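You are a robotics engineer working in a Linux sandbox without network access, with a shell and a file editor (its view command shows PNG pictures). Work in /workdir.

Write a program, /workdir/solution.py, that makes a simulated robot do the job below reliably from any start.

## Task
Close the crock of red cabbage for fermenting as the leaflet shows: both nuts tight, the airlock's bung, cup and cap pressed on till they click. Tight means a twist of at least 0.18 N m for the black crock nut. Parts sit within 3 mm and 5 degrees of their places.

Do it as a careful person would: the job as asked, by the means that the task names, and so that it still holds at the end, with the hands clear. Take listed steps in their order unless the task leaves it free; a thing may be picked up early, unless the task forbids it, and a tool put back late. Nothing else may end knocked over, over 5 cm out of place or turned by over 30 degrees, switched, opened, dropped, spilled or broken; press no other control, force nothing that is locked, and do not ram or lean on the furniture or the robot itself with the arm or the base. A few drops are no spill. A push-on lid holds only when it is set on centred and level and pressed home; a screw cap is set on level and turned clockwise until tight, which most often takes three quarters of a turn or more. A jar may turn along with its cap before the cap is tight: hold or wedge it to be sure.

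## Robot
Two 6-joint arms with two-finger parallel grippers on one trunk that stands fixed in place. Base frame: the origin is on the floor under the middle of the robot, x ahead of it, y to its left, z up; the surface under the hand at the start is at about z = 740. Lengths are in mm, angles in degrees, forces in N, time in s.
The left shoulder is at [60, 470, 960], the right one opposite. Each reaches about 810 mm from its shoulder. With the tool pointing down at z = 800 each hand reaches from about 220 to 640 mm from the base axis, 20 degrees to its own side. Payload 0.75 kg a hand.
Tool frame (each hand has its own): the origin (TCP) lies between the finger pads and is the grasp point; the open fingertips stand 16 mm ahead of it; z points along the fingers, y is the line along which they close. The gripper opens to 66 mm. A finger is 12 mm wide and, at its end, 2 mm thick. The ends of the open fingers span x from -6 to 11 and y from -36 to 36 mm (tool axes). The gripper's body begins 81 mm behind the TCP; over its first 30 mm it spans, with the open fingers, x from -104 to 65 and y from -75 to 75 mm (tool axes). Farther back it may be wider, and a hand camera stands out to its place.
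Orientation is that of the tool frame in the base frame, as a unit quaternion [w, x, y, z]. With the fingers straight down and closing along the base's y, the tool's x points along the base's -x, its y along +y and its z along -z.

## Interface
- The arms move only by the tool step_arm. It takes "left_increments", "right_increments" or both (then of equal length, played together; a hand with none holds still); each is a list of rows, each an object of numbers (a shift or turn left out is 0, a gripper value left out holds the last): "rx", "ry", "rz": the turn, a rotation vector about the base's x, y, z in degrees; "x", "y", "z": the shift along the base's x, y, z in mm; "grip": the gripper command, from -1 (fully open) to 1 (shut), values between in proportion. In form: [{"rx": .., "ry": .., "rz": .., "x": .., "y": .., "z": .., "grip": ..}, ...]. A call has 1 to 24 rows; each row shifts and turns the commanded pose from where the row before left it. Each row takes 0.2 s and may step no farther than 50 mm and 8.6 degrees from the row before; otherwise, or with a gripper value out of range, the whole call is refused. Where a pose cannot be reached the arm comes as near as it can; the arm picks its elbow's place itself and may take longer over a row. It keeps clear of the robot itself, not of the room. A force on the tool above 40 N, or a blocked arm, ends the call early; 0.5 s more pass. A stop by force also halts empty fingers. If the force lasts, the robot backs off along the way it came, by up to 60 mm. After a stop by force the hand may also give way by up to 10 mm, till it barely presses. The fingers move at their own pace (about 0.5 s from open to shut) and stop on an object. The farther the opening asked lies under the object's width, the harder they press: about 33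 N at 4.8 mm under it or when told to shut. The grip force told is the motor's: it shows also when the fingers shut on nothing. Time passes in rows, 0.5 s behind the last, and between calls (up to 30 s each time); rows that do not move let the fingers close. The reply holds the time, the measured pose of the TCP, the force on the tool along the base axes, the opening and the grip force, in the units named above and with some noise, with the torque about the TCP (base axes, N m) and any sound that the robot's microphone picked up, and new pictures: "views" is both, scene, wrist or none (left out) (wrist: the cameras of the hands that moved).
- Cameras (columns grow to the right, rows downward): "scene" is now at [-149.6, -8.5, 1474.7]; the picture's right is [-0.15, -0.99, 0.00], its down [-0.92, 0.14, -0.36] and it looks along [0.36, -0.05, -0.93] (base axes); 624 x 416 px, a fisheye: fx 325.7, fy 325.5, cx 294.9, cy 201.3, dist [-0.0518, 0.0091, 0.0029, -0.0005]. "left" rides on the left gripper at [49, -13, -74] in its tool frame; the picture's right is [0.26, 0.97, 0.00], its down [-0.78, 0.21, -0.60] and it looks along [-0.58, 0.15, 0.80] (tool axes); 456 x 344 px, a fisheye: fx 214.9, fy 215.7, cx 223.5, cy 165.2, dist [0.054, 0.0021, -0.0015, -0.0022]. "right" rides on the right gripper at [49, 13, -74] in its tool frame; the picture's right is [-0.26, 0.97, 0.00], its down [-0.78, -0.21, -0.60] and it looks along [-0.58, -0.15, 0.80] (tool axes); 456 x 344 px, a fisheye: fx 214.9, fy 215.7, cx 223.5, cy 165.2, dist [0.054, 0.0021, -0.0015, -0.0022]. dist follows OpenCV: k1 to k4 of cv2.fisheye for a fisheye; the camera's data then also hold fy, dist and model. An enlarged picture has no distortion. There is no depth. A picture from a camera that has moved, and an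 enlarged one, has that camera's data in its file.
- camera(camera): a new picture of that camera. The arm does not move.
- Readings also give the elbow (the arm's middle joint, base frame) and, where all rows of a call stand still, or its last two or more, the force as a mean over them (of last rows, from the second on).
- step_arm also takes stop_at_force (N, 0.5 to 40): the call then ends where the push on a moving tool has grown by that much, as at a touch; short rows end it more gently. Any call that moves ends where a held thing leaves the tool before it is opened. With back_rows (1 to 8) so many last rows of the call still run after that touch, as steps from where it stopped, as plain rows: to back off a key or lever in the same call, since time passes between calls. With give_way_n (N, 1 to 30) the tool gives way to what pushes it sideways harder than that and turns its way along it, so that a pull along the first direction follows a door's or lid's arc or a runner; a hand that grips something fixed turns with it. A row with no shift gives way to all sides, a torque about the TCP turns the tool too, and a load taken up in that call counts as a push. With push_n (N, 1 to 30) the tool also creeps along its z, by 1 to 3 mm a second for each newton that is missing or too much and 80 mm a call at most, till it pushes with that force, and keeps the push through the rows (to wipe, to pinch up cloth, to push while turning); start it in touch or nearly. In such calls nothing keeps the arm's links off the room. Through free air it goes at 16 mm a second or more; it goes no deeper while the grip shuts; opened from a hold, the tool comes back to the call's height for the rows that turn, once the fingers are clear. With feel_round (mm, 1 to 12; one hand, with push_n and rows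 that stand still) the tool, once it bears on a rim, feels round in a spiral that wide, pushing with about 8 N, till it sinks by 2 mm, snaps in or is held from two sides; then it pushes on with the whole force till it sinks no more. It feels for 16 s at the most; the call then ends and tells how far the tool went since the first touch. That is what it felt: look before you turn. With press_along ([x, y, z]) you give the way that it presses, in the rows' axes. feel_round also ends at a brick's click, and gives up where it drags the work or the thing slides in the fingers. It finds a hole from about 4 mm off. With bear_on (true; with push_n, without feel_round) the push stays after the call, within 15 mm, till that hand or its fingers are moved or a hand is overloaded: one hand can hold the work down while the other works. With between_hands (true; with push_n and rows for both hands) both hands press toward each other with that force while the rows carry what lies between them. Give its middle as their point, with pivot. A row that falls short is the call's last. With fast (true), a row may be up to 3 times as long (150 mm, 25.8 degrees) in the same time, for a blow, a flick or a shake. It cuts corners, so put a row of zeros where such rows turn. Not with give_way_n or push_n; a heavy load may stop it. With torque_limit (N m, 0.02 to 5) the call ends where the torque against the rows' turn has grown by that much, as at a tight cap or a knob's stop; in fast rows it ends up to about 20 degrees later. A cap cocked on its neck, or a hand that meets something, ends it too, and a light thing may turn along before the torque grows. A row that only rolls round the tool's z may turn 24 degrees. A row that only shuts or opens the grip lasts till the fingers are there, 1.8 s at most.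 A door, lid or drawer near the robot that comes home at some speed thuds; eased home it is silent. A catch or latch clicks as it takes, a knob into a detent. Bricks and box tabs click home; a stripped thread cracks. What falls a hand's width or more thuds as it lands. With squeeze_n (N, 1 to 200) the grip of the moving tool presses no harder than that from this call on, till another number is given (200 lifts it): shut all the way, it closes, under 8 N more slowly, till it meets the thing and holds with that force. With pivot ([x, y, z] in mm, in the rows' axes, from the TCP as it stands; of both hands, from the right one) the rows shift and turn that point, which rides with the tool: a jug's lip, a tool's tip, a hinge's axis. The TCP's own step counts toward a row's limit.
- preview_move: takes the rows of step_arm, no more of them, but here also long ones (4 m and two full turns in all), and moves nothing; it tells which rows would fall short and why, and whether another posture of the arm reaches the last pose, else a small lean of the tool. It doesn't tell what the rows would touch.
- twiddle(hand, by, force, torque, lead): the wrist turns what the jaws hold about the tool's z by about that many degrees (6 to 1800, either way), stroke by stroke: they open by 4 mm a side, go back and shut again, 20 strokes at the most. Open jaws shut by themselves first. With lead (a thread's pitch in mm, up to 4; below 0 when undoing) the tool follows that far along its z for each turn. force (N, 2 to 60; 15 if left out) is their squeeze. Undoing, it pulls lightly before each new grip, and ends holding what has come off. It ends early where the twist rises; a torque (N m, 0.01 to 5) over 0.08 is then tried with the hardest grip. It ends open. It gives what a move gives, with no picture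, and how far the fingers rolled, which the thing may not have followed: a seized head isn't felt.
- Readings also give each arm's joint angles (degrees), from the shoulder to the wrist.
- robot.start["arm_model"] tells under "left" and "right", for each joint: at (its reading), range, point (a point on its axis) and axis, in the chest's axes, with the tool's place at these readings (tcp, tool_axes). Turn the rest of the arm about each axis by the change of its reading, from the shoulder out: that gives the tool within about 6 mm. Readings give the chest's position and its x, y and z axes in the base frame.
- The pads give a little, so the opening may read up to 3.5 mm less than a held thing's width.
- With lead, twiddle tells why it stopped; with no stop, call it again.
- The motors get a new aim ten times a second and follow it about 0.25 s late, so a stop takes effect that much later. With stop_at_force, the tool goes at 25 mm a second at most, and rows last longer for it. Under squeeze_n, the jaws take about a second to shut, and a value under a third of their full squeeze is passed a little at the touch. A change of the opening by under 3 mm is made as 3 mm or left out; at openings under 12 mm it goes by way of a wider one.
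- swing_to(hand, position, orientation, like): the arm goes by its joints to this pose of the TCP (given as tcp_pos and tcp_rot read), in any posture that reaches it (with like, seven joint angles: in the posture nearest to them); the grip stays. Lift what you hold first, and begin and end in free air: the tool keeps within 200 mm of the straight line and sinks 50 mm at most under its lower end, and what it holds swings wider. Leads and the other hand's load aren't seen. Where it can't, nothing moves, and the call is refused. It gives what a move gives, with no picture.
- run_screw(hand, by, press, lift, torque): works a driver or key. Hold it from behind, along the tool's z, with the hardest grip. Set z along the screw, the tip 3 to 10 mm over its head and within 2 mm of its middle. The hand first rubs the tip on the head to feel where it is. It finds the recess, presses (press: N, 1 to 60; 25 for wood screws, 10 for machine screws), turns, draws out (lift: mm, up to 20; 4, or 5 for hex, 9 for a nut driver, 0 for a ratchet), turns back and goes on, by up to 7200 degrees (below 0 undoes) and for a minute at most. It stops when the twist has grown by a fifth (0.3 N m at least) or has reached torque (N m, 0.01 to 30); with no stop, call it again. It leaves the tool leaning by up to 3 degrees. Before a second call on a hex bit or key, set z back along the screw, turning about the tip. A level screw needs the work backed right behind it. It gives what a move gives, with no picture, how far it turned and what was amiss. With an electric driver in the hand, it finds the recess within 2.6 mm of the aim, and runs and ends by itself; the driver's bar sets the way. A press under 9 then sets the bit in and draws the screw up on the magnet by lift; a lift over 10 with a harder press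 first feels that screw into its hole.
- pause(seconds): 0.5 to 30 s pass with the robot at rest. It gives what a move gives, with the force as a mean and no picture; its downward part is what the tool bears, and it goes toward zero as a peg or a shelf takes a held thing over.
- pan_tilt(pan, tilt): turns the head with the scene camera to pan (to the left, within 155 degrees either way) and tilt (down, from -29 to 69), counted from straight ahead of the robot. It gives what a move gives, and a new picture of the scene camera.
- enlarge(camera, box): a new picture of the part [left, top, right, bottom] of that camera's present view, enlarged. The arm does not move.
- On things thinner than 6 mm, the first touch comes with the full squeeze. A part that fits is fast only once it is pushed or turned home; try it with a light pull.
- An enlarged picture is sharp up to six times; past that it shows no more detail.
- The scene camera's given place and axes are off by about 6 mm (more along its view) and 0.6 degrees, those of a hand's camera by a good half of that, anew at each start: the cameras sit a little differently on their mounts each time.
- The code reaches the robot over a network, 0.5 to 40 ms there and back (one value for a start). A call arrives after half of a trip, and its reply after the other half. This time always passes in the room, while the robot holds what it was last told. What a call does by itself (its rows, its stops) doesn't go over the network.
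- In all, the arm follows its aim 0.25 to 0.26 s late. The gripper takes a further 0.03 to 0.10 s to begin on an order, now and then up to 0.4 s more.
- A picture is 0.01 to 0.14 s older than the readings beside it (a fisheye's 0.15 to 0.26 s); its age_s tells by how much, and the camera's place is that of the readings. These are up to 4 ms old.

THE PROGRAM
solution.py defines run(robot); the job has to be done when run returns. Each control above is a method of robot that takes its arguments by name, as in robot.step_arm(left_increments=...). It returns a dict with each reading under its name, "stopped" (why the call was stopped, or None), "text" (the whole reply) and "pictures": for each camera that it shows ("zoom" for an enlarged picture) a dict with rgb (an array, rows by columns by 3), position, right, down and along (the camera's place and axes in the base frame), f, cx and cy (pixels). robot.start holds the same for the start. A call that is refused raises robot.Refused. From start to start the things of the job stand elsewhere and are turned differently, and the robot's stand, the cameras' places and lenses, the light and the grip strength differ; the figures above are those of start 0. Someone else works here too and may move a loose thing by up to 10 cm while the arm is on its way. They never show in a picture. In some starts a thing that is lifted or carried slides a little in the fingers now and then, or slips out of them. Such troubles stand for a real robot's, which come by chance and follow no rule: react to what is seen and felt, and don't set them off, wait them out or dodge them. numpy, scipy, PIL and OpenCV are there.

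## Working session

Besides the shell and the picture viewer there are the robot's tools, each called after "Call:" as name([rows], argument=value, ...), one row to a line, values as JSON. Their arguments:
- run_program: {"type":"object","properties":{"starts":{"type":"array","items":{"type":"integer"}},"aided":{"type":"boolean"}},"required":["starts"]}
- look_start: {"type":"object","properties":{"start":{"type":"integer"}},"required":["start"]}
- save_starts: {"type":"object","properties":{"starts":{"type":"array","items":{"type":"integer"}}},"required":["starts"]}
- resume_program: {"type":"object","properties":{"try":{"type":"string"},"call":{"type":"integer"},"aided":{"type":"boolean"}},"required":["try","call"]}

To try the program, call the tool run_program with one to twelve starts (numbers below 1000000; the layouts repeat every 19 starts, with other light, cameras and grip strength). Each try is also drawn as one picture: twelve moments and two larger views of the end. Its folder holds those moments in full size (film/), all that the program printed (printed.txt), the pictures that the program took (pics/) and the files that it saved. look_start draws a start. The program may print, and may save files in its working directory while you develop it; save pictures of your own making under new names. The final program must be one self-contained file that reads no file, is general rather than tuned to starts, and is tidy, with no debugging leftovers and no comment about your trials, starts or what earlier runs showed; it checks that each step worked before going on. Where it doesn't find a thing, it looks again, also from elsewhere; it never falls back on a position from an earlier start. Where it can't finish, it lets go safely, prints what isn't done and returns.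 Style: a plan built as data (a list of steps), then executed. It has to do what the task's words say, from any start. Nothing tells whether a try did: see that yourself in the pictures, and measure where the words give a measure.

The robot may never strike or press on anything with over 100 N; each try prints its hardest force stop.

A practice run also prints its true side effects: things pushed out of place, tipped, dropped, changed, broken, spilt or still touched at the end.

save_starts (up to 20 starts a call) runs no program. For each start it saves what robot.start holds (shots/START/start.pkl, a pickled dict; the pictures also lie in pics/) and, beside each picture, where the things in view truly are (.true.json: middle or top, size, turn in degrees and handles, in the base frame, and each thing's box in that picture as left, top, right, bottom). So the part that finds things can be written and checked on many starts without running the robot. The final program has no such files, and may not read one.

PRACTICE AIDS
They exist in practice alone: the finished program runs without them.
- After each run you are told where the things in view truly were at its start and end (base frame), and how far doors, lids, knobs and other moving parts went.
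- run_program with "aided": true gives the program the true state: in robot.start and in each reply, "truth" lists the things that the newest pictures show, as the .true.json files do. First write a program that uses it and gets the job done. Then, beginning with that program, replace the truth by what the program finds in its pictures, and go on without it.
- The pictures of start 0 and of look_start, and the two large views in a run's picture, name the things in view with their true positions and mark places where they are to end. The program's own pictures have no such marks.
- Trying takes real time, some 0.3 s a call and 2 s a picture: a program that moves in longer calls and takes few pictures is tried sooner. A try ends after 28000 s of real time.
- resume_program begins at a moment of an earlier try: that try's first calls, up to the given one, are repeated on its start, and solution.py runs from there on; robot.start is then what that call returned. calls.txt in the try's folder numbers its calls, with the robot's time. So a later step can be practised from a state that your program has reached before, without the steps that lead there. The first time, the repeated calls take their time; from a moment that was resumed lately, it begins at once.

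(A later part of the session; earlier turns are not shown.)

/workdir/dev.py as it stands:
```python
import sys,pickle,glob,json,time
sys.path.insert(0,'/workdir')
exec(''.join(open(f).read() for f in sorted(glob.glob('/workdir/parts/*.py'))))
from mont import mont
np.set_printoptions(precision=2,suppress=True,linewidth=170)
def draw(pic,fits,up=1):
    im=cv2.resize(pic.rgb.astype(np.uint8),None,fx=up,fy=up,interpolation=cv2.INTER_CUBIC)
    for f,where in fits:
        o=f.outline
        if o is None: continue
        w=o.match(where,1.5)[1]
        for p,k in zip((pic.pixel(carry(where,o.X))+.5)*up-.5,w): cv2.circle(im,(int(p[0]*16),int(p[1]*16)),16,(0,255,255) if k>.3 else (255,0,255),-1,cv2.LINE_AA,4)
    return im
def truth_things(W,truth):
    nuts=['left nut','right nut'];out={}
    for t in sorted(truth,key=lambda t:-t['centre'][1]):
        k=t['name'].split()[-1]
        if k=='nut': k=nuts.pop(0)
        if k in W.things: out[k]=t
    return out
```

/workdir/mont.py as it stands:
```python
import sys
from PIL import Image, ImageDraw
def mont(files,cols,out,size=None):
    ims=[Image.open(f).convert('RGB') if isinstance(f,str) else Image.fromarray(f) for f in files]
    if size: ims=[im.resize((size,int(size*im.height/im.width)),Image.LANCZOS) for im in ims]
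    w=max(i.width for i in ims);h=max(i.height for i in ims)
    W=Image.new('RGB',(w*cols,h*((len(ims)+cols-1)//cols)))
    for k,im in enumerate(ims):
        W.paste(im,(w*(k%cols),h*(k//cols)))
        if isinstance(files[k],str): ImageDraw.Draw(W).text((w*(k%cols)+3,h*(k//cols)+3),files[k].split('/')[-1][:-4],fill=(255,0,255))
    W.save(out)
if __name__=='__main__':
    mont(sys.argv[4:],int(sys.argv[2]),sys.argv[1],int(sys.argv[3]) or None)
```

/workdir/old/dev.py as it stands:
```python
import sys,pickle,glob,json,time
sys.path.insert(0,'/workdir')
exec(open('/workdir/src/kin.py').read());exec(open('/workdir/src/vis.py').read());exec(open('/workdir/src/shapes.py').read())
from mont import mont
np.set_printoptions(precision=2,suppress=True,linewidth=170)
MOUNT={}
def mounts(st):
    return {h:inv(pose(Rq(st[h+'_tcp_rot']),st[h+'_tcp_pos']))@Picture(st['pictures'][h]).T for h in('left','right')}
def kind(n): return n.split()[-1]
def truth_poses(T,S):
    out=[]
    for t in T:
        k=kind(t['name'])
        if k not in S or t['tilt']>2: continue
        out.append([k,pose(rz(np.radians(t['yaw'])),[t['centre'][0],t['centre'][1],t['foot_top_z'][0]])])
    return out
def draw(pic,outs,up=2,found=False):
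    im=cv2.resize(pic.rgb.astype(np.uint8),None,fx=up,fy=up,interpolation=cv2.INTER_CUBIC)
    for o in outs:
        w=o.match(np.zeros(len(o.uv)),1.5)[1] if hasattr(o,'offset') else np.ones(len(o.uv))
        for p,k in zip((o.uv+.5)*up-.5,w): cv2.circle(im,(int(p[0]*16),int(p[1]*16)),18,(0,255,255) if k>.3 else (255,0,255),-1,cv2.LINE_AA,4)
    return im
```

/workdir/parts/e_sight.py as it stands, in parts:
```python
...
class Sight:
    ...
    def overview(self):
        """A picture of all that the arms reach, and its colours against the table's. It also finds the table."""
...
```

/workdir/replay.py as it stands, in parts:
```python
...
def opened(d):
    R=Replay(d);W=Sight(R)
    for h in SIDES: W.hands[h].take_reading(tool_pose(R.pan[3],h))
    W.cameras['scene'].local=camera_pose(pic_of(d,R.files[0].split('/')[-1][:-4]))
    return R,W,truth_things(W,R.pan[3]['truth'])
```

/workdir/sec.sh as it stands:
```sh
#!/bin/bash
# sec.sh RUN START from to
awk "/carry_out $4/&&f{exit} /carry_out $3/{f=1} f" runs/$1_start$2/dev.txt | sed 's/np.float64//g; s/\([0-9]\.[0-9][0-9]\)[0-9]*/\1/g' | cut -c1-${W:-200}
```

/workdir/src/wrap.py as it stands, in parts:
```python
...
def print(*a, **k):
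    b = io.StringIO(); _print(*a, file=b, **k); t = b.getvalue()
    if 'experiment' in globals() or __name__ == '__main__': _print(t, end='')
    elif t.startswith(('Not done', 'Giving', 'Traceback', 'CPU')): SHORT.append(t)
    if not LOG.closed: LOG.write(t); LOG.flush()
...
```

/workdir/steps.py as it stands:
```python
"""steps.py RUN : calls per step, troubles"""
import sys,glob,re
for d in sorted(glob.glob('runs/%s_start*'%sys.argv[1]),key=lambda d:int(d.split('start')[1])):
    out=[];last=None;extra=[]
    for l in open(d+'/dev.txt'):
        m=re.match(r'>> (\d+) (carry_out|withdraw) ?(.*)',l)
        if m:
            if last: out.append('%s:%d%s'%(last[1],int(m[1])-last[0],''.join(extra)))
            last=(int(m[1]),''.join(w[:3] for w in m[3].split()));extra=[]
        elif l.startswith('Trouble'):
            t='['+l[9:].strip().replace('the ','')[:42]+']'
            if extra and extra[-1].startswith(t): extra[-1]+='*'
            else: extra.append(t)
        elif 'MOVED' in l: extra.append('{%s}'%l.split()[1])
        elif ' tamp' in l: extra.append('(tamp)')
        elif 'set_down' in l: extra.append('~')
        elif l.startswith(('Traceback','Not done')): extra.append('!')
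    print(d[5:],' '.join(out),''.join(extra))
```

Call:
run_program(starts=[5,8,11,13,14,15,16,17,18,23], aided=true)

```text
start 5: the program ran to its end; ended at 1903 s after 1533 calls; force stops 0; side effects: none; picture: runs/039_start5/film.png
truly, at the start (base frame, mm): red cabbage crock middle [532.0, -47.0, 806.0], turned -88.0 degrees; cabbage press middle [392.0, 229.0, 761.0], turned 176.0 degrees; crock weight middle [369.0, 104.0, 752.0], turned -6.0 degrees; crock gasket middle [558.0, 202.0, 744.0], turned -90.0 degrees; crock lid middle [555.0, -276.0, 754.0], turned -3.0 degrees; airlock float middle [411.0, -259.0, 759.0], turned 10.0 degrees; black crock nut middle [383.0, -27.0, 749.0], turned -167.0 degrees; black crock nut middle [445.0, 127.0, 749.0], turned -118.0 degrees; airlock bung middle [322.0, 0.0, 752.0], turned 175.0 degrees; airlock cup middle [329.0, -192.0, 764.0], turned -120.0 degrees; airlock cap middle [345.0, -329.0, 750.0], turned -44.0 degrees; airlock holder middle [371.0, -180.0, 750.0], turned -74.0 degrees; fermenting crock leaflet middle [729.0, -30.0, 943.0], turned -90.0 degrees; light switch rocker middle [834.0, -250.0, 1193.0], turned to 7.0 degrees (shut -7.0, open 7.0)
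truly, at the end (base frame, mm): red cabbage crock middle [533.0, -47.0, 806.0], turned -86.0 degrees; cabbage press middle [533.0, -48.0, 816.0], turned 100.0 degrees; crock weight middle [532.0, -49.0, 812.0], turned -32.0 degrees; crock gasket middle [532.0, -46.0, 844.0], turned -60.0 degrees; crock lid middle [534.0, -46.0, 863.0], turned 94.0 degrees; airlock float middle [533.0, -47.0, 920.0], turned -40.0 degrees; black crock nut middle [540.0, -142.0, 868.0], turned 168.0 degrees; black crock nut middle [526.0, 48.0, 868.0], turned -143.0 degrees; airlock bung middle [533.0, -46.0, 877.0], turned 115.0 degrees; airlock cup middle [533.0, -46.0, 904.0], turned 160.0 degrees; airlock cap middle [532.0, -47.0, 936.0], turned 180.0 degrees
truly, parts that move: light switch rocker turns from -7 (shut) to 7 (open) degrees: 7 at the start, 7 to 7 on the way, 7 at the end
CPU 181 s

start 8: the program ran to its end; ended at 1838 s after 1543 calls; force stops 0; side effects: none; picture: runs/039_start8/film.png
truly, at the start (base frame, mm): red cabbage crock middle [516.0, 117.0, 806.0], turned -85.0 degrees; cabbage press middle [398.0, 383.0, 761.0], turned -98.0 degrees; crock weight middle [353.0, 236.0, 752.0], turned -16.0 degrees; crock gasket middle [558.0, 352.0, 744.0], turned -90.0 degrees; crock lid middle [550.0, -108.0, 754.0], turned -1.0 degrees; airlock float middle [307.0, 42.0, 759.0], turned 76.0 degrees; black crock nut middle [362.0, 55.0, 749.0], turned 83.0 degrees; black crock nut middle [360.0, 122.0, 749.0], turned 60.0 degrees; airlock bung middle [385.0, -117.0, 752.0], turned 15.0 degrees; airlock cup middle [315.0, -18.0, 764.0], turned -175.0 degrees; airlock cap middle [344.0, -193.0, 750.0], turned 78.0 degrees; airlock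 holder middle [360.0, -21.0, 750.0], turned -73.0 degrees
truly, at the end (base frame, mm): red cabbage crock middle [503.0, 119.0, 806.0], turned -93.0 degrees; cabbage press middle [504.0, 119.0, 816.0], turned -175.0 degrees; crock weight middle [504.0, 120.0, 812.0], turned -59.0 degrees; crock gasket middle [502.0, 120.0, 844.0], turned -68.0 degrees; crock lid middle [503.0, 120.0, 863.0], turned -93.0 degrees; airlock float middle [505.0, 119.0, 920.0], turned 98.0 degrees; black crock nut middle [498.0, 24.0, 868.0], turned 46.0 degrees; black crock nut middle [509.0, 214.0, 868.0], turned 4.0 degrees; airlock bung middle [503.0, 120.0, 877.0], turned 42.0 degrees; airlock cup middle [503.0, 120.0, 904.0], turned -148.0 degrees; airlock cap middle [503.0, 120.0, 936.0], turned 140.0 degrees
truly, parts that move: light switch rocker turns from -7 (shut) to 7 (open) degrees: 7 at the start, 7 to 7 on the way, 7 at the end
CPU 185 s

start 11: the program ran to its end; ended at 1848 s after 1536 calls; force stops 0; side effects: none; picture: runs/039_start11/film.png
truly, at the start (base frame, mm): red cabbage crock middle [529.0, -25.0, 806.0], turned -95.0 degrees; cabbage press middle [369.0, 197.0, 761.0], turned 56.0 degrees; crock weight middle [375.0, 72.0, 752.0], turned -92.0 degrees; crock gasket middle [561.0, 204.0, 744.0], turned -92.0 degrees; crock lid middle [542.0, -273.0, 754.0], turned -5.0 degrees; airlock float middle [312.0, -174.0, 759.0], turned -60.0 degrees; black crock nut middle [383.0, -210.0, 749.0], turned -94.0 degrees; black crock nut middle [336.0, 3.0, 749.0], turned 122.0 degrees; airlock bung middle [369.0, -65.0, 752.0], turned 177.0 degrees; airlock cup middle [373.0, -147.0, 776.0], turned -76.0 degrees; airlock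 cap middle [378.0, -310.0, 750.0], turned 12.0 degrees; airlock holder middle [373.0, -147.0, 750.0], turned -76.0 degrees
truly, at the end (base frame, mm): red cabbage crock middle [530.0, -26.0, 806.0], turned -95.0 degrees; cabbage press middle [531.0, -27.0, 816.0], turned -24.0 degrees; crock weight middle [530.0, -28.0, 812.0], turned -113.0 degrees; crock gasket middle [530.0, -25.0, 844.0], turned -72.0 degrees; crock lid middle [530.0, -26.0, 863.0], turned 84.0 degrees; airlock float middle [529.0, -28.0, 920.0], turned 114.0 degrees; black crock nut middle [522.0, -121.0, 868.0], turned -155.0 degrees; black crock nut middle [538.0, 68.0, 868.0], turned 93.0 degrees; airlock bung middle [530.0, -27.0, 877.0], turned -122.0 degrees; airlock cup middle [530.0, -27.0, 904.0], turned -138.0 degrees; airlock cap middle [529.0, -28.0, 936.0], turned -176.0 degrees
truly, parts that move: light switch rocker turns from -7 (shut) to 7 (open) degrees: 7 at the start, 7 to 7 on the way, 7 at the end
CPU 172 s

start 13: the program ran to its end; ended at 122 s after 114 calls; force stops 0; side effects: none; picture: runs/039_start13/film.png
truly, at the start (base frame, mm): red cabbage crock middle [474.0, 141.0, 806.0], turned -93.0 degrees; cabbage press middle [344.0, 382.0, 761.0], turned -90.0 degrees; crock weight middle [335.0, 254.0, 752.0], turned -83.0 degrees; crock gasket middle [504.0, 355.0, 744.0], turned 94.0 degrees; crock lid middle [502.0, -134.0, 754.0], turned 0.0 degrees; airlock float middle [276.0, -72.0, 759.0], turned 37.0 degrees; black crock nut middle [338.0, 163.0, 749.0], turned -70.0 degrees; black crock nut middle [269.0, 257.0, 749.0], turned 63.0 degrees; airlock bung middle [348.0, 110.0, 752.0], turned -93.0 degrees; airlock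 cup middle [324.0, 11.0, 776.0], turned -91.0 degrees; airlock cap middle [316.0, -154.0, 750.0], turned -6.0 degrees; airlock holder middle [324.0, 11.0, 750.0], turned -91.0 degrees; fermenting crock leaflet middle [685.0, 123.0, 943.0], turned -92.0 degrees
truly, at the end (base frame, mm): red cabbage crock middle [474.0, 141.0, 806.0], turned -93.0 degrees; cabbage press middle [344.0, 382.0, 761.0], turned -90.0 degrees; crock weight middle [335.0, 254.0, 752.0], turned -83.0 degrees; crock gasket middle [504.0, 355.0, 744.0], turned 94.0 degrees; crock lid middle [502.0, -134.0, 754.0], turned 0.0 degrees; airlock float middle [276.0, -72.0, 759.0], turned 37.0 degrees; black crock nut middle [338.0, 163.0, 749.0], turned -70.0 degrees; black crock nut middle [269.0, 257.0, 749.0], turned 63.0 degrees; airlock bung middle [348.0, 110.0, 752.0], turned -93.0 degrees; airlock cup middle [324.0, 11.0, 776.0], turned -91.0 degrees; airlock cap middle [316.0, -154.0, 750.0], turned -6.0 degrees
Giving up: too many tries
Not done: lay the press
Not done: lay the weight
Not done: lay the gasket
Not done: lay the lid
Not done: screw on the left nut
Not done: screw on the right nut
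Not done: tighten the left nut
Not done: tighten the right nut
Not done: tighten the left nut
Not done: press home the bung
Not done: press home the cup
Not done: lay the float
Not done: press home the cap
CPU 31 s

start 14: the program ran to its end; ended at 1546 s after 1313 calls; force stops 0; side effects: none; picture: runs/039_start14/film.png
truly, at the start (base frame, mm): red cabbage crock middle [480.0, 145.0, 806.0], turned -90.0 degrees; cabbage press middle [292.0, 427.0, 761.0], turned 167.0 degrees; crock weight middle [325.0, 307.0, 752.0], turned -170.0 degrees; crock gasket middle [483.0, 378.0, 744.0], turned -20.0 degrees; crock lid middle [500.0, -73.0, 754.0], turned 4.0 degrees; airlock float middle [275.0, -111.0, 759.0], turned 36.0 degrees; black crock nut middle [307.0, 153.0, 749.0], turned 103.0 degrees; black crock nut middle [349.0, 225.0, 749.0], turned 68.0 degrees; airlock bung middle [278.0, 78.0, 752.0], turned -99.0 degrees; airlock cup middle [284.0, -6.0, 775.0], turned -152.0 degrees; airlock cap middle [331.0, -108.0, 750.0], turned 175.0 degrees; airlock holder middle [316.0, 2.0, 750.0], turned -98.0 degrees; fermenting crock leaflet middle [679.0, 170.0, 943.0], turned -90.0 degrees
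truly, at the end (base frame, mm): red cabbage crock middle [480.0, 147.0, 806.0], turned -88.0 degrees; cabbage press middle [479.0, 146.0, 816.0], turned 44.0 degrees; crock weight middle [479.0, 146.0, 812.0], turned -163.0 degrees; crock gasket middle [481.0, 148.0, 844.0], turned -30.0 degrees; crock lid middle [479.0, 148.0, 863.0], turned -88.0 degrees; airlock float middle [479.0, 148.0, 920.0], turned 78.0 degrees; black crock nut middle [484.0, 53.0, 868.0], turned 1.0 degrees; black crock nut middle [477.0, 242.0, 868.0], turned -99.0 degrees; airlock bung middle [479.0, 148.0, 877.0], turned -101.0 degrees; airlock cup middle [478.0, 149.0, 904.0], turned -159.0 degrees; airlock cap middle [478.0, 149.0, 936.0], turned -158.0 degrees
truly, parts that move: light switch rocker turns from -7 (shut) to 7 (open) degrees: 7 at the start, 7 to 7 on the way, 7 at the end
CPU 144 s

start 15: the program ran to its end; ended at 1828 s after 1512 calls; force stops 0; side effects: none; picture: runs/039_start15/film.png
truly, at the start (base frame, mm): red cabbage crock middle [508.0, 39.0, 806.0], turned 103.0 degrees; cabbage press middle [372.0, 269.0, 761.0], turned -85.0 degrees; crock weight middle [356.0, 140.0, 752.0], turned 97.0 degrees; crock gasket middle [550.0, 256.0, 744.0], turned -92.0 degrees; crock lid middle [511.0, -208.0, 754.0], turned -1.0 degrees; airlock float middle [307.0, -63.0, 759.0], turned -28.0 degrees; black crock nut middle [370.0, 58.0, 749.0], turned 89.0 degrees; black crock nut middle [305.0, 45.0, 749.0], turned 86.0 degrees; airlock bung middle [371.0, -48.0, 752.0], turned 25.0 degrees; airlock cup middle [343.0, -166.0, 760.0], turned 45.0 degrees; airlock cap middle [348.0, -300.0, 750.0], turned -116.0 degrees; airlock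 holder middle [360.0, -122.0, 750.0], turned -89.0 degrees; fermenting crock leaflet middle [729.0, 20.0, 943.0], turned -90.0 degrees
truly, at the end (base frame, mm): red cabbage crock middle [509.0, 36.0, 806.0], turned 104.0 degrees; cabbage press middle [509.0, 35.0, 816.0], turned -160.0 degrees; crock weight middle [510.0, 34.0, 812.0], turned 153.0 degrees; crock gasket middle [507.0, 36.0, 844.0], turned -31.0 degrees; crock lid middle [509.0, 36.0, 863.0], turned 105.0 degrees; airlock float middle [509.0, 37.0, 920.0], turned 28.0 degrees; black crock nut middle [486.0, 128.0, 868.0], turned -35.0 degrees; black crock nut middle [532.0, -56.0, 868.0], turned 16.0 degrees; airlock bung middle [509.0, 36.0, 877.0], turned 12.0 degrees; airlock cup middle [509.0, 36.0, 904.0], turned -125.0 degrees; airlock cap middle [509.0, 36.0, 936.0], turned 174.0 degrees
truly, parts that move: light switch rocker turns from -7 (shut) to 7 (open) degrees: 7 at the start, 7 to 7 on the way, 7 at the end
CPU 168 s

start 16: the program ran to its end; ended at 1630 s after 1348 calls; force stops 0; side effects: none; picture: runs/039_start16/film.png
truly, at the start (base frame, mm): red cabbage crock middle [483.0, 53.0, 806.0], turned -91.0 degrees; cabbage press middle [346.0, 326.0, 761.0], turned -2.0 degrees; crock weight middle [331.0, 199.0, 752.0], turned -101.0 degrees; crock gasket middle [508.0, 302.0, 744.0], turned -90.0 degrees; crock lid middle [497.0, -149.0, 754.0], turned 0.0 degrees; airlock float middle [433.0, -274.0, 759.0], turned 102.0 degrees; black crock nut middle [324.0, -1.0, 749.0], turned 157.0 degrees; black crock nut middle [265.0, 18.0, 749.0], turned 171.0 degrees; airlock bung middle [327.0, -137.0, 752.0], turned -90.0 degrees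; airlock cup middle [311.0, 98.0, 760.0], turned -84.0 degrees; airlock cap middle [297.0, -199.0, 750.0], turned -101.0 degrees; airlock holder middle [310.0, -75.0, 750.0], turned -90.0 degrees; fermenting crock leaflet middle [694.0, 76.0, 943.0], turned -89.0 degrees
truly, at the end (base frame, mm): red cabbage crock middle [484.0, 55.0, 806.0], turned -91.0 degrees; cabbage press middle [483.0, 55.0, 816.0], turned -88.0 degrees; crock weight middle [482.0, 56.0, 812.0], turned -147.0 degrees; crock gasket middle [484.0, 56.0, 844.0], turned -53.0 degrees; crock lid middle [485.0, 56.0, 863.0], turned -92.0 degrees; airlock float middle [482.0, 57.0, 920.0], turned 40.0 degrees; black crock nut middle [487.0, 150.0, 868.0], turned 11.0 degrees; black crock nut middle [482.0, -40.0, 868.0], turned 33.0 degrees; airlock bung middle [484.0, 56.0, 877.0], turned -27.0 degrees; airlock cup middle [484.0, 56.0, 904.0], turned 68.0 degrees; airlock cap middle [483.0, 56.0, 936.0], turned 168.0 degrees
truly, parts that move: light switch rocker turns from -7 (shut) to 7 (open) degrees: 7 at the start, 7 to 7 on the way, 7 at the end
CPU 135 s

start 17: the program ran to its end; ended at 1810 s after 1593 calls; force stops 0; side effects: none; picture: runs/039_start17/film.png
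truly, at the start (base frame, mm): red cabbage crock middle [477.0, 95.0, 806.0], turned -89.0 degrees; cabbage press middle [346.0, 312.0, 761.0], turned -101.0 degrees; crock weight middle [321.0, 139.0, 752.0], turned -16.0 degrees; crock gasket middle [521.0, 307.0, 744.0], turned -100.0 degrees; crock lid middle [514.0, -171.0, 754.0], turned 5.0 degrees; airlock float middle [448.0, -42.0, 759.0], turned -178.0 degrees; black crock nut middle [318.0, 67.0, 749.0], turned -62.0 degrees; black crock nut middle [265.0, 74.0, 749.0], turned 177.0 degrees; airlock bung middle [315.0, -10.0, 752.0], turned -105.0 degrees; airlock cup middle [308.0, -94.0, 776.0], turned -70.0 degrees; airlock cap middle [345.0, -202.0, 750.0], turned -125.0 degrees; airlock holder middle [308.0, -94.0, 750.0], turned -70.0 degrees; fermenting crock leaflet middle [685.0, 64.0, 943.0], turned -89.0 degrees
truly, at the end (base frame, mm): red cabbage crock middle [486.0, 92.0, 806.0], turned -81.0 degrees; cabbage press middle [486.0, 92.0, 816.0], turned -148.0 degrees; crock weight middle [485.0, 92.0, 812.0], turned -2.0 degrees; crock gasket middle [484.0, 93.0, 844.0], turned -66.0 degrees; crock lid middle [486.0, 92.0, 863.0], turned 98.0 degrees; airlock float middle [485.0, 89.0, 920.0], turned 140.0 degrees; black crock nut middle [500.0, -2.0, 868.0], turned -81.0 degrees; black crock nut middle [471.0, 186.0, 868.0], turned 48.0 degrees; airlock bung middle [486.0, 91.0, 877.0], turned -90.0 degrees; airlock cup middle [485.0, 91.0, 904.0], turned -53.0 degrees; airlock cap middle [485.0, 90.0, 936.0], turned 162.0 degrees
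truly, parts that move: light switch rocker turns from -7 (shut) to 7 (open) degrees: 7 at the start, 7 to 7 on the way, 7 at the end
CPU 154 s

start 18: the program ran to its end; ended at 1824 s after 1513 calls; force stops 0; side effects: none; picture: runs/039_start18/film.png
truly, at the start (base frame, mm): red cabbage crock middle [522.0, 6.0, 806.0], turned -89.0 degrees; cabbage press middle [368.0, 311.0, 761.0], turned 119.0 degrees; crock weight middle [327.0, 156.0, 752.0], turned 173.0 degrees; crock gasket middle [558.0, 252.0, 744.0], turned -90.0 degrees; crock lid middle [547.0, -226.0, 754.0], turned 2.0 degrees; airlock float middle [391.0, -197.0, 759.0], turned -87.0 degrees; black crock nut middle [359.0, 90.0, 749.0], turned 173.0 degrees; black crock nut middle [325.0, 17.0, 749.0], turned -82.0 degrees; airlock bung middle [400.0, -42.0, 752.0], turned 111.0 degrees; airlock cup middle [318.0, -56.0, 760.0], turned -143.0 degrees; airlock cap middle [342.0, -270.0, 750.0], turned 166.0 degrees; airlock holder middle [360.0, -125.0, 750.0], turned -90.0 degrees; fermenting crock leaflet middle [732.0, 17.0, 943.0], turned -88.0 degrees; light switch rocker middle [834.0, -200.0, 1193.0], turned to 7.0 degrees (shut -7.0, open 7.0)
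truly, at the end (base frame, mm): red cabbage crock middle [519.0, 4.0, 806.0], turned -93.0 degrees; cabbage press middle [520.0, 2.0, 816.0], turned 26.0 degrees; crock weight middle [520.0, 3.0, 812.0], turned 104.0 degrees; crock gasket middle [518.0, 5.0, 844.0], turned -160.0 degrees; crock lid middle [518.0, 4.0, 863.0], turned 87.0 degrees; airlock float middle [518.0, 4.0, 920.0], turned -151.0 degrees; black crock nut middle [525.0, 99.0, 868.0], turned 62.0 degrees; black crock nut middle [514.0, -91.0, 868.0], turned -75.0 degrees; airlock bung middle [518.0, 4.0, 877.0], turned 163.0 degrees; airlock cup middle [518.0, 4.0, 904.0], turned -98.0 degrees; airlock cap middle [342.0, -270.0, 750.0], turned 166.0 degrees
truly, parts that move: light switch rocker turns from -7 (shut) to 7 (open) degrees: 7 at the start, 7 to 7 on the way, 7 at the end
Giving up: too many tries
Not done: lay the float
Not done: press home the cap
CPU 164 s

start 23: the program ran to its end; ended at 1935 s after 1579 calls; force stops 0; side effects: none; picture: runs/039_start23/film.png
truly, at the start (base frame, mm): red cabbage crock middle [564.0, 79.0, 806.0], turned -92.0 degrees; cabbage press middle [417.0, 331.0, 761.0], turned -94.0 degrees; crock weight middle [410.0, 224.0, 752.0], turned -84.0 degrees; crock gasket middle [573.0, 295.0, 744.0], turned -88.0 degrees; crock lid middle [593.0, -152.0, 754.0], turned -3.0 degrees; airlock float middle [357.0, -134.0, 759.0], turned 122.0 degrees; black crock nut middle [405.0, 4.0, 749.0], turned 174.0 degrees; black crock nut middle [431.0, 94.0, 749.0], turned -82.0 degrees; airlock bung middle [442.0, -217.0, 752.0], turned 79.0 degrees; airlock cup middle [415.0, -88.0, 776.0], turned -80.0 degrees;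 airlock cap middle [375.0, -213.0, 750.0], turned 30.0 degrees; airlock holder middle [415.0, -88.0, 750.0], turned -80.0 degrees; fermenting crock leaflet middle [779.0, 70.0, 943.0], turned -90.0 degrees
truly, at the end (base frame, mm): red cabbage crock middle [563.0, 71.0, 806.0], turned -92.0 degrees; cabbage press middle [563.0, 72.0, 816.0], turned -166.0 degrees; crock weight middle [563.0, 71.0, 812.0], turned -31.0 degrees; crock gasket middle [562.0, 71.0, 844.0], turned -67.0 degrees; crock lid middle [563.0, 71.0, 863.0], turned 88.0 degrees; airlock float middle [564.0, 72.0, 920.0], turned 149.0 degrees; black crock nut middle [559.0, -24.0, 868.0], turned -142.0 degrees; black crock nut middle [566.0, 166.0, 868.0], turned 162.0 degrees; airlock bung middle [563.0, 71.0, 877.0], turned 49.0 degrees; airlock cup middle [563.0, 71.0, 904.0], turned -43.0 degrees; airlock cap middle [562.0, 71.0, 936.0], turned 7.0 degrees
truly, parts that move: light switch rocker turns from -7 (shut) to 7 (open) degrees: 7 at the start, 7 to 7 on the way, 7 at the end
CPU 176 s
```

```bash
cd /workdir && cp -r parts old/parts_ctx9c && python3 steps.py 039; cut -c1-250 runs/039_start13/dev.txt | head -14; W=200 ./sec.sh 039 18 float cap | grep -v "scene lea\|vs truth: crock" | head -70
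```

```text
039_start5 pre:201 wei:72 gas:55 lid:75 lefnut:183 rignut:251 lefnut:205 rignut:73 lefnut:26 bun:80 cup:83 flo:81 cap:73 
039_start8 pre:74 wei:69 gas:57 lid:110~ lefnut:204 rignut:329 lefnut:128 rignut:131 lefnut:24 bun:80 cup:79 flo:75 cap:107~ 
039_start11 pre:86 wei:82 gas:57 lid:74 lefnut:251 rignut:226 lefnut:213 rignut:77 lefnut:27 bun:85 cup:82 flo:82 cap:117 
039_start13 pre:52[press is not found]****** !!!!!!!!!!!!!
039_start14 pre:78 wei:69 gas:56 lid:82 lefnut:158 rignut:264 lefnut:115 rignut:56 lefnut:26 bun:86 cup:94 flo:75 cap:77 
039_start15 pre:70 wei:94[weight is not where it was] gas:60 lid:72 lefnut:171 rignut:322 lefnut:113 rignut:108 lefnut:30 bun:108(tamp) cup:127~ flo:80 cap:81 
039_start16 pre:85 wei:81 gas:52 lid:81 lefnut:161 rignut:295 lefnut:121 rignut:73 lefnut:23 bun:77 cup:81 flo:75 cap:70 
039_start17 pre:83 wei:70 gas:55 lid:111 lefnut:155 rignut:417 lefnut:130 rignut:150 lefnut:25 bun:82 cup:80 flo:71 cap:90 
039_start18 pre:80 wei:70 gas:55 lid:72 lefnut:212 rignut:264 lefnut:188 rignut:105 lefnut:27 bun:99[bung is not where it was] cup:83 flo:177[float does not sit in its place][float is not where it was]***** !!
039_start23 pre:84 wei:65 gas:61 lid:79 lefnut:182 rignut:319 lefnut:186 rignut:126 lefnut:25 bun:115~ cup:81 flo:72 cap:108~ 
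>> 6 survey 
   v0016 scene cro:0.78(0.8,0.1) cro:0.78(0.4,0.1)
   vs truth: crock [12, 7, 0] t0/0; press UNKNOWN; weight [-6, -250, 15] t90/0; gasket UNKNOWN; lid UNKNOWN; float UNKNOWN; nut [11, 6, 0] t0/0; nut [80, -88, 0] t0/0; bung [12, 6, 0] t0/0; cup UNKNOWN; cap UNKNOWN
>> 20 calibrate left
   v0023 left CRO:0.67(7.9,1.9) cro:0.75(0.6,0.8) wei:0.09 bun:0.72(1.0,0.0) lef:0.73(0.7,0.2)
   v0026 left CRO:0.68(1.2,0.5) cro:0.77(0.7,0.1) wei:0.14 bun:0.69(1.2,0.0) lef:0.72(1.0,0.1)
   v0030 left CRO:0.65(2.2,0.3) cro:0.74(0.4,0.1) wei:0.03 bun:0.74(1.0,0.2) lef:0.78(1.3,0.1)
   v0033 left CRO:0.69(1.9,0.4) cro:0.76(0.6,0.2) wei:0.04 bun:0.75(0.5,0.1) lef:0.70(0.3,0.1)
>> 39 calibrate right
   v0043 right CRO:0.68(18.0,4.5) cro:0.75(1.3,0.7) wei:0.35 bun:0.76(1.9,0.2) lef:0.67(1.3,0.1)
   v0046 right CRO:0.76(1.9,0.2) cro:0.76(0.7,0.1) wei:0.00 bun:0.78(1.5,0.1) lef:0.69(0.7,0.1)
   v0050 right CRO:0.61(1.6,0.1) cro:0.67(0.8,0.1) wei:0.14 bun:0.75(1.1,0.0) lef:0.73(0.5,0.1)
   v0053 right CRO:0.57(7.0,1.9) cro:0.70(1.7,0.2) wei:0.35 bun:0.00 lef:0.00
>> 56 carry_out press
>> 1325 carry_out float
>> 1325 survey 
   v1330 scene CRO:0.64(0.6,0.1) cro:0.63(0.7,0.1) pre:0.00 wei:0.00 gas:0.85(4.3,0.1) lid:0.77(0.3,0.0) lef:0.81(1.1,0.1) rig:0.73(0.2,0.1) bun:0.00 cup:0.49(1.4,0.5)
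>> 1330 pick right float
   v1335 right flo:0.84(2.5,0.4)
   v1338 right flo:0.78(0.5,0.5)
   v1347 right flo:0.61(1.1,0.8)
gripped float 20.6 33.1
   v1352 right flo:0.73(0.6,2.2)
   vs truth: float [1, -6, 0] t2/1 @[392.0, -198.0, 803.0] [783.0, 822.0]
>> 1356 check right float
offset [ 0.74  1.1  74.58  0.77 -0.15  0.17]
   v1357 scene flo:0.15 CRO:0.67(0.3,0.0) cup:0.53(2.0,0.0)
   v1358 right flo:0.39
   v1359 right CRO:0.75(2.4,0.4)
   v1360 right cup:0.79(0.9,0.3)
   vs truth: float [1, -5, 1] t2/2 @[519.0, 5.0, 994.0] [974.0, 1013.0]; cup [1, -5, 0] t1/1 @[518.0, 4.0, 904.0] [873.0, 936.0]
>> 1361 check right float
offset [ 0.42 -0.76 49.07 -0.1   0.19  0.23]
   v1362 scene flo:0.21 CRO:0.68(0.1,0.0) cup:0.61(0.2,0.0)
   v1363 right flo:0.41
   v1364 right CRO:0.76(0.3,0.1)
   v1365 right cup:0.74(0.9,0.1)
   vs truth: float [2, -5, 1] t1/2 @[518.0, 3.0, 968.0] [949.0, 988.0]; cup [1, -5, 0] t1/1 @[518.0, 4.0, 904.0] [873.0, 936.0]
>> 1368 check right float
offset [-0.39 -1.17 38.93 -0.45 -0.22 -0.05]
   v1369 scene flo:0.21 CRO:0.70(0.0,0.0) cup:0.58(1.1,0.0)
   v1370 right flo:0.45(0.5,0.2)
   v1371 right CRO:0.76(0.4,0.0)
   v1372 right cup:0.75(0.6,0.0)
   vs truth: float [2, -5, 1] t1/2 @[517.0, 3.0, 958.0] [939.0, 978.0]; cup [1, -5, 0] t1/1 @[518.0, 4.0, 904.0] [873.0, 936.0]
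>> 1396 check right float
offset [-0.54  0.48 13.85  0.79 -0.54  0.02]
   v1397 scene flo:0.00 CRO:0.71(0.3,0.0) cup:0.70(1.0,0.1)
   v1398 right flo:0.34
   v1399 right CRO:0.70(0.1,0.1)
   v1400 right cup:0.68(0.6,0.2)
   vs truth: float [1, -5, 1] t2/1 @[517.0, 4.0, 933.0] [914.0, 952.0]; cup [1, -5, 0] t1/1 @[518.0, 4.0, 904.0] [873.0, 936.0]
>> 1400 leave right float
   v1403 right flo:0.10
laid float [  -0.36    0.98   39.84    0.69   -0.41 -150.05] [(0.09), (0.25)]
   v1405 right flo:0.25
   v1409 scene CRO:0.66(0.6,0.1) cro:0.63(0.6,0.1) pre:0.00 wei:0.00 gas:0.86(4.6,0.0) lid:0.77(0.3,0.0) lef:0.81(1.0,0.1) rig:0.73(0.2,0.1) bun:0.66(1.0,0.1) cup:0.50(1.9,0.0) flo:0.23
   vs truth: float [163, -366, -169] t90/1 @[518.0, 4.0, 920.0] [901.0, 940.0]; cup [1, -5, 0] t1/1 @[518.0, 4.0, 904.0] [873.0, 936.0]
Trouble: the float does not sit in its place
>> 1413 recover 
>> 1415 survey 
   v1417 scene CRO:0.67(0.6,0.0) cro:0.63(0.6,0.1) pre:0.00 wei:0.00 gas:0.86(4.2,0.0) lid:0.77(0.2,0.0) lef:0.82(1.0,0.1) rig:0.73(0.2,0.1) bun:0.66(1.0,0.1) cup:0.49(1.8,0.0)
>> 1417 pick right float
   v1422 right flo:0.04
Trouble: the float is not where it was
>> 1422 recover 
>> 1425 survey 
   v1433 scene CRO:0.67(0.6,0.0) cro:0.63(0.5,0.1) pre:0.00 wei:0.00 gas:0.86(4.1,0.0) lid:0.77(0.2,0.0) lef:0.81(0.9,0.1) rig:0.73(0.1,0.1) bun:0.66(1.1,0.1) cup:0.49(1.7,0.0)
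>> 1433 pick right float
   v1438 right flo:0.03
Trouble: the float is not where it was
>> 1438 recover 
>> 1441 survey 
   v1449 scene CRO:0.67(0.6,0.0) cro:0.63(0.5,0.1) pre:0.00 wei:0.00 gas:0.86(4.0,0.0) lid:0.77(0.2,0.0) lef:0.81(1.1,0.1) rig:0.74(0.2,0.1) bun:0.00 cup:0.50(1.8,0.0)
>> 1449 pick right float
   v1454 right flo:0.03
Trouble: the float is not where it was
>> 1454 recover 
>> 1457 survey 
   v1465 scene CRO:0.68(0.6,0.0) cro:0.63(0.5,0.1) pre:0.00 wei:0.00 gas:0.86(3.9,0.0) lid:0.76(0.2,0.0) lef:0.81(0.9,0.1) rig:0.73(0.1,0.1) bun:0.66(1.1,0.1) cup:0.48(1.7,0.0)
>> 1465 pick right float
   v1470 right flo:0.04
Trouble: the float is not where it was
>> 1470 recover 
```

```bash
cd /workdir/runs/039_start18; ls pics | sed -n 1,3p; grep -h "laid float" ../03[789]_start*/dev.txt | sed 's/np.float64//g; s/\([0-9]\.[0-9][0-9]\)[0-9]*/\1/g'; python3 ../../mont.py /workdir/tmp/m.png 3 520 $(ls ../039_start13/pics/*_zoom.png | sort -t/ -k4 -n | head -1) v1398_right.jpg v1403_right.jpg v1405_right.jpg v1409_scene.jpg v1422_right.jpg; cd ../..; cat > tmp/l3.py <<'EOF'
from replay import *
R,W,TT=opened('runs/039_start13');pic,col=W.overview();print(W.table)
rgb = cv2.GaussianBlur(pic.rgb, (0, 0), 1)
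green = cv2.morphologyEx(np.uint8(rgb[..., 1] > 1.04 * rgb[..., ::2].max(-1) + 2), cv2.MORPH_OPEN,np.ones((5, 5)))
for y in range(230,410,25): print(rgb[y,130:470:40].round().astype(int).tolist())
cv2.imwrite('tmp/n.png',np.hstack([pic.rgb[...,::-1],green[...,None].repeat(3,2)*255]))
EOF
./py tmp/l3.py
```

```text
000_left.json
000_left.png
000_right.json
laid float [-0.46 -0.76 37.61  2.27  0.77 89.77] [(0.31), (0.31)]
laid float [ -0.56   0.57  40.73  -1.21   0.55 -30.28] [(0.21), (0.27)]
laid float [ -0.67  -1.46  37.36  -0.67   1.03 139.86] [(0.15), (0.10)]
laid float [  -0.32    0.28   41.33   -0.18   -0.05 -119.8 ] [(0.15), (0.24)]
laid float [  0.65   1.06  40.48  -1.13   0.21 -40.03] [(0.11), (0.21)]
laid float [  0.25   0.22  36.99   0.11  -0.24 -70.06] [(0.28), (0.25)]
laid float [ -0.04  -0.68  41.25  -0.74   0.05 -49.96] [(0.07), (0.22)]
laid float [-0.57  0.51 42.58  0.62  0.77 19.94] [(0.14), (0.16)]
laid float [  0.27   1.1   40.52  -0.53   0.13 -99.92] [(0.06), (0.22)]
laid float [-0.63 -0.47 40.5  -0.27  0.15 -9.74] [(0.24), (0.23)]
laid float [-0.3   0.17 31.18 -0.11 -0.49 89.91] [(0.40), (0.43)]
laid float [ -1.28  -0.09  39.61   0.21  -0.24 129.81] [(0.32), (0.22)]
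laid float [  1.03   0.19  41.21   0.35   0.11 -49.95] [(0.30), (0.24)]
laid float [ 0.53 -2.36 36.67 -0.77 -0.38 30.19] [(0.13), (0.21)]
laid float [  -1.54    0.25   28.9    -0.21    0.42 -140.15] [(0.59), (0.37)]
laid float [  -0.36    0.98   39.84    0.69   -0.41 -150.05] [(0.09), (0.25)]
laid float [  0.73  -0.59  40.56  -0.28   0.06 -59.9 ] [(0.22), (0.26)]
laid float [  -1.11   -0.6    41.81   -0.38    0.23 -145.06] [(0.11), (0.24)]
laid float [  0.45  -0.06  39.53   0.06   0.55 115.  ] [(0.28), (0.27)]
[[ 347.08  160.01]
 [ 381.61 -103.76]
 [ 511.13  -86.81]
 [ 476.6   176.96]]
[[201, 143, 91], [252, 251, 236], [254, 254, 250], [254, 254, 254], [210, 186, 159], [234, 166, 94], [128, 134, 85], [178, 125, 78], [255, 235, 185]]
[[128, 131, 87], [112, 115, 73], [227, 165, 89], [253, 239, 179], [179, 126, 61], [233, 166, 84], [136, 142, 94], [129, 98, 71], [246, 210, 160]]
[[129, 126, 83], [121, 124, 82], [253, 221, 159], [62, 20, 28], [111, 90, 60], [139, 147, 98], [238, 173, 97], [186, 159, 128], [222, 186, 141]]
[[115, 81, 41], [136, 141, 94], [106, 109, 70], [250, 248, 192], [115, 119, 79], [144, 152, 103], [236, 170, 94], [141, 147, 100], [219, 184, 137]]
[[148, 148, 105], [146, 152, 105], [132, 137, 93], [75, 72, 43], [145, 154, 106], [157, 164, 113], [233, 167, 93], [149, 157, 106], [244, 209, 160]]
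[[206, 179, 145], [122, 127, 86], [116, 122, 82], [79, 89, 66], [119, 123, 84], [140, 146, 101], [140, 146, 99], [144, 151, 102], [135, 92, 52]]
[[110, 108, 74], [131, 136, 96], [135, 139, 96], [134, 139, 95], [135, 141, 98], [131, 138, 95], [136, 143, 96], [138, 144, 99], [155, 105, 63]]
[[73, 72, 41], [70, 69, 37], [65, 59, 30], [54, 51, 25], [53, 50, 25], [52, 51, 27], [58, 54, 28], [66, 58, 29], [142, 96, 56]][ WARN:0@0.917] global loadsave.cpp:1063 imwrite_ Unsupported depth image for selected encoder is fallbacked to CV_8U.
```

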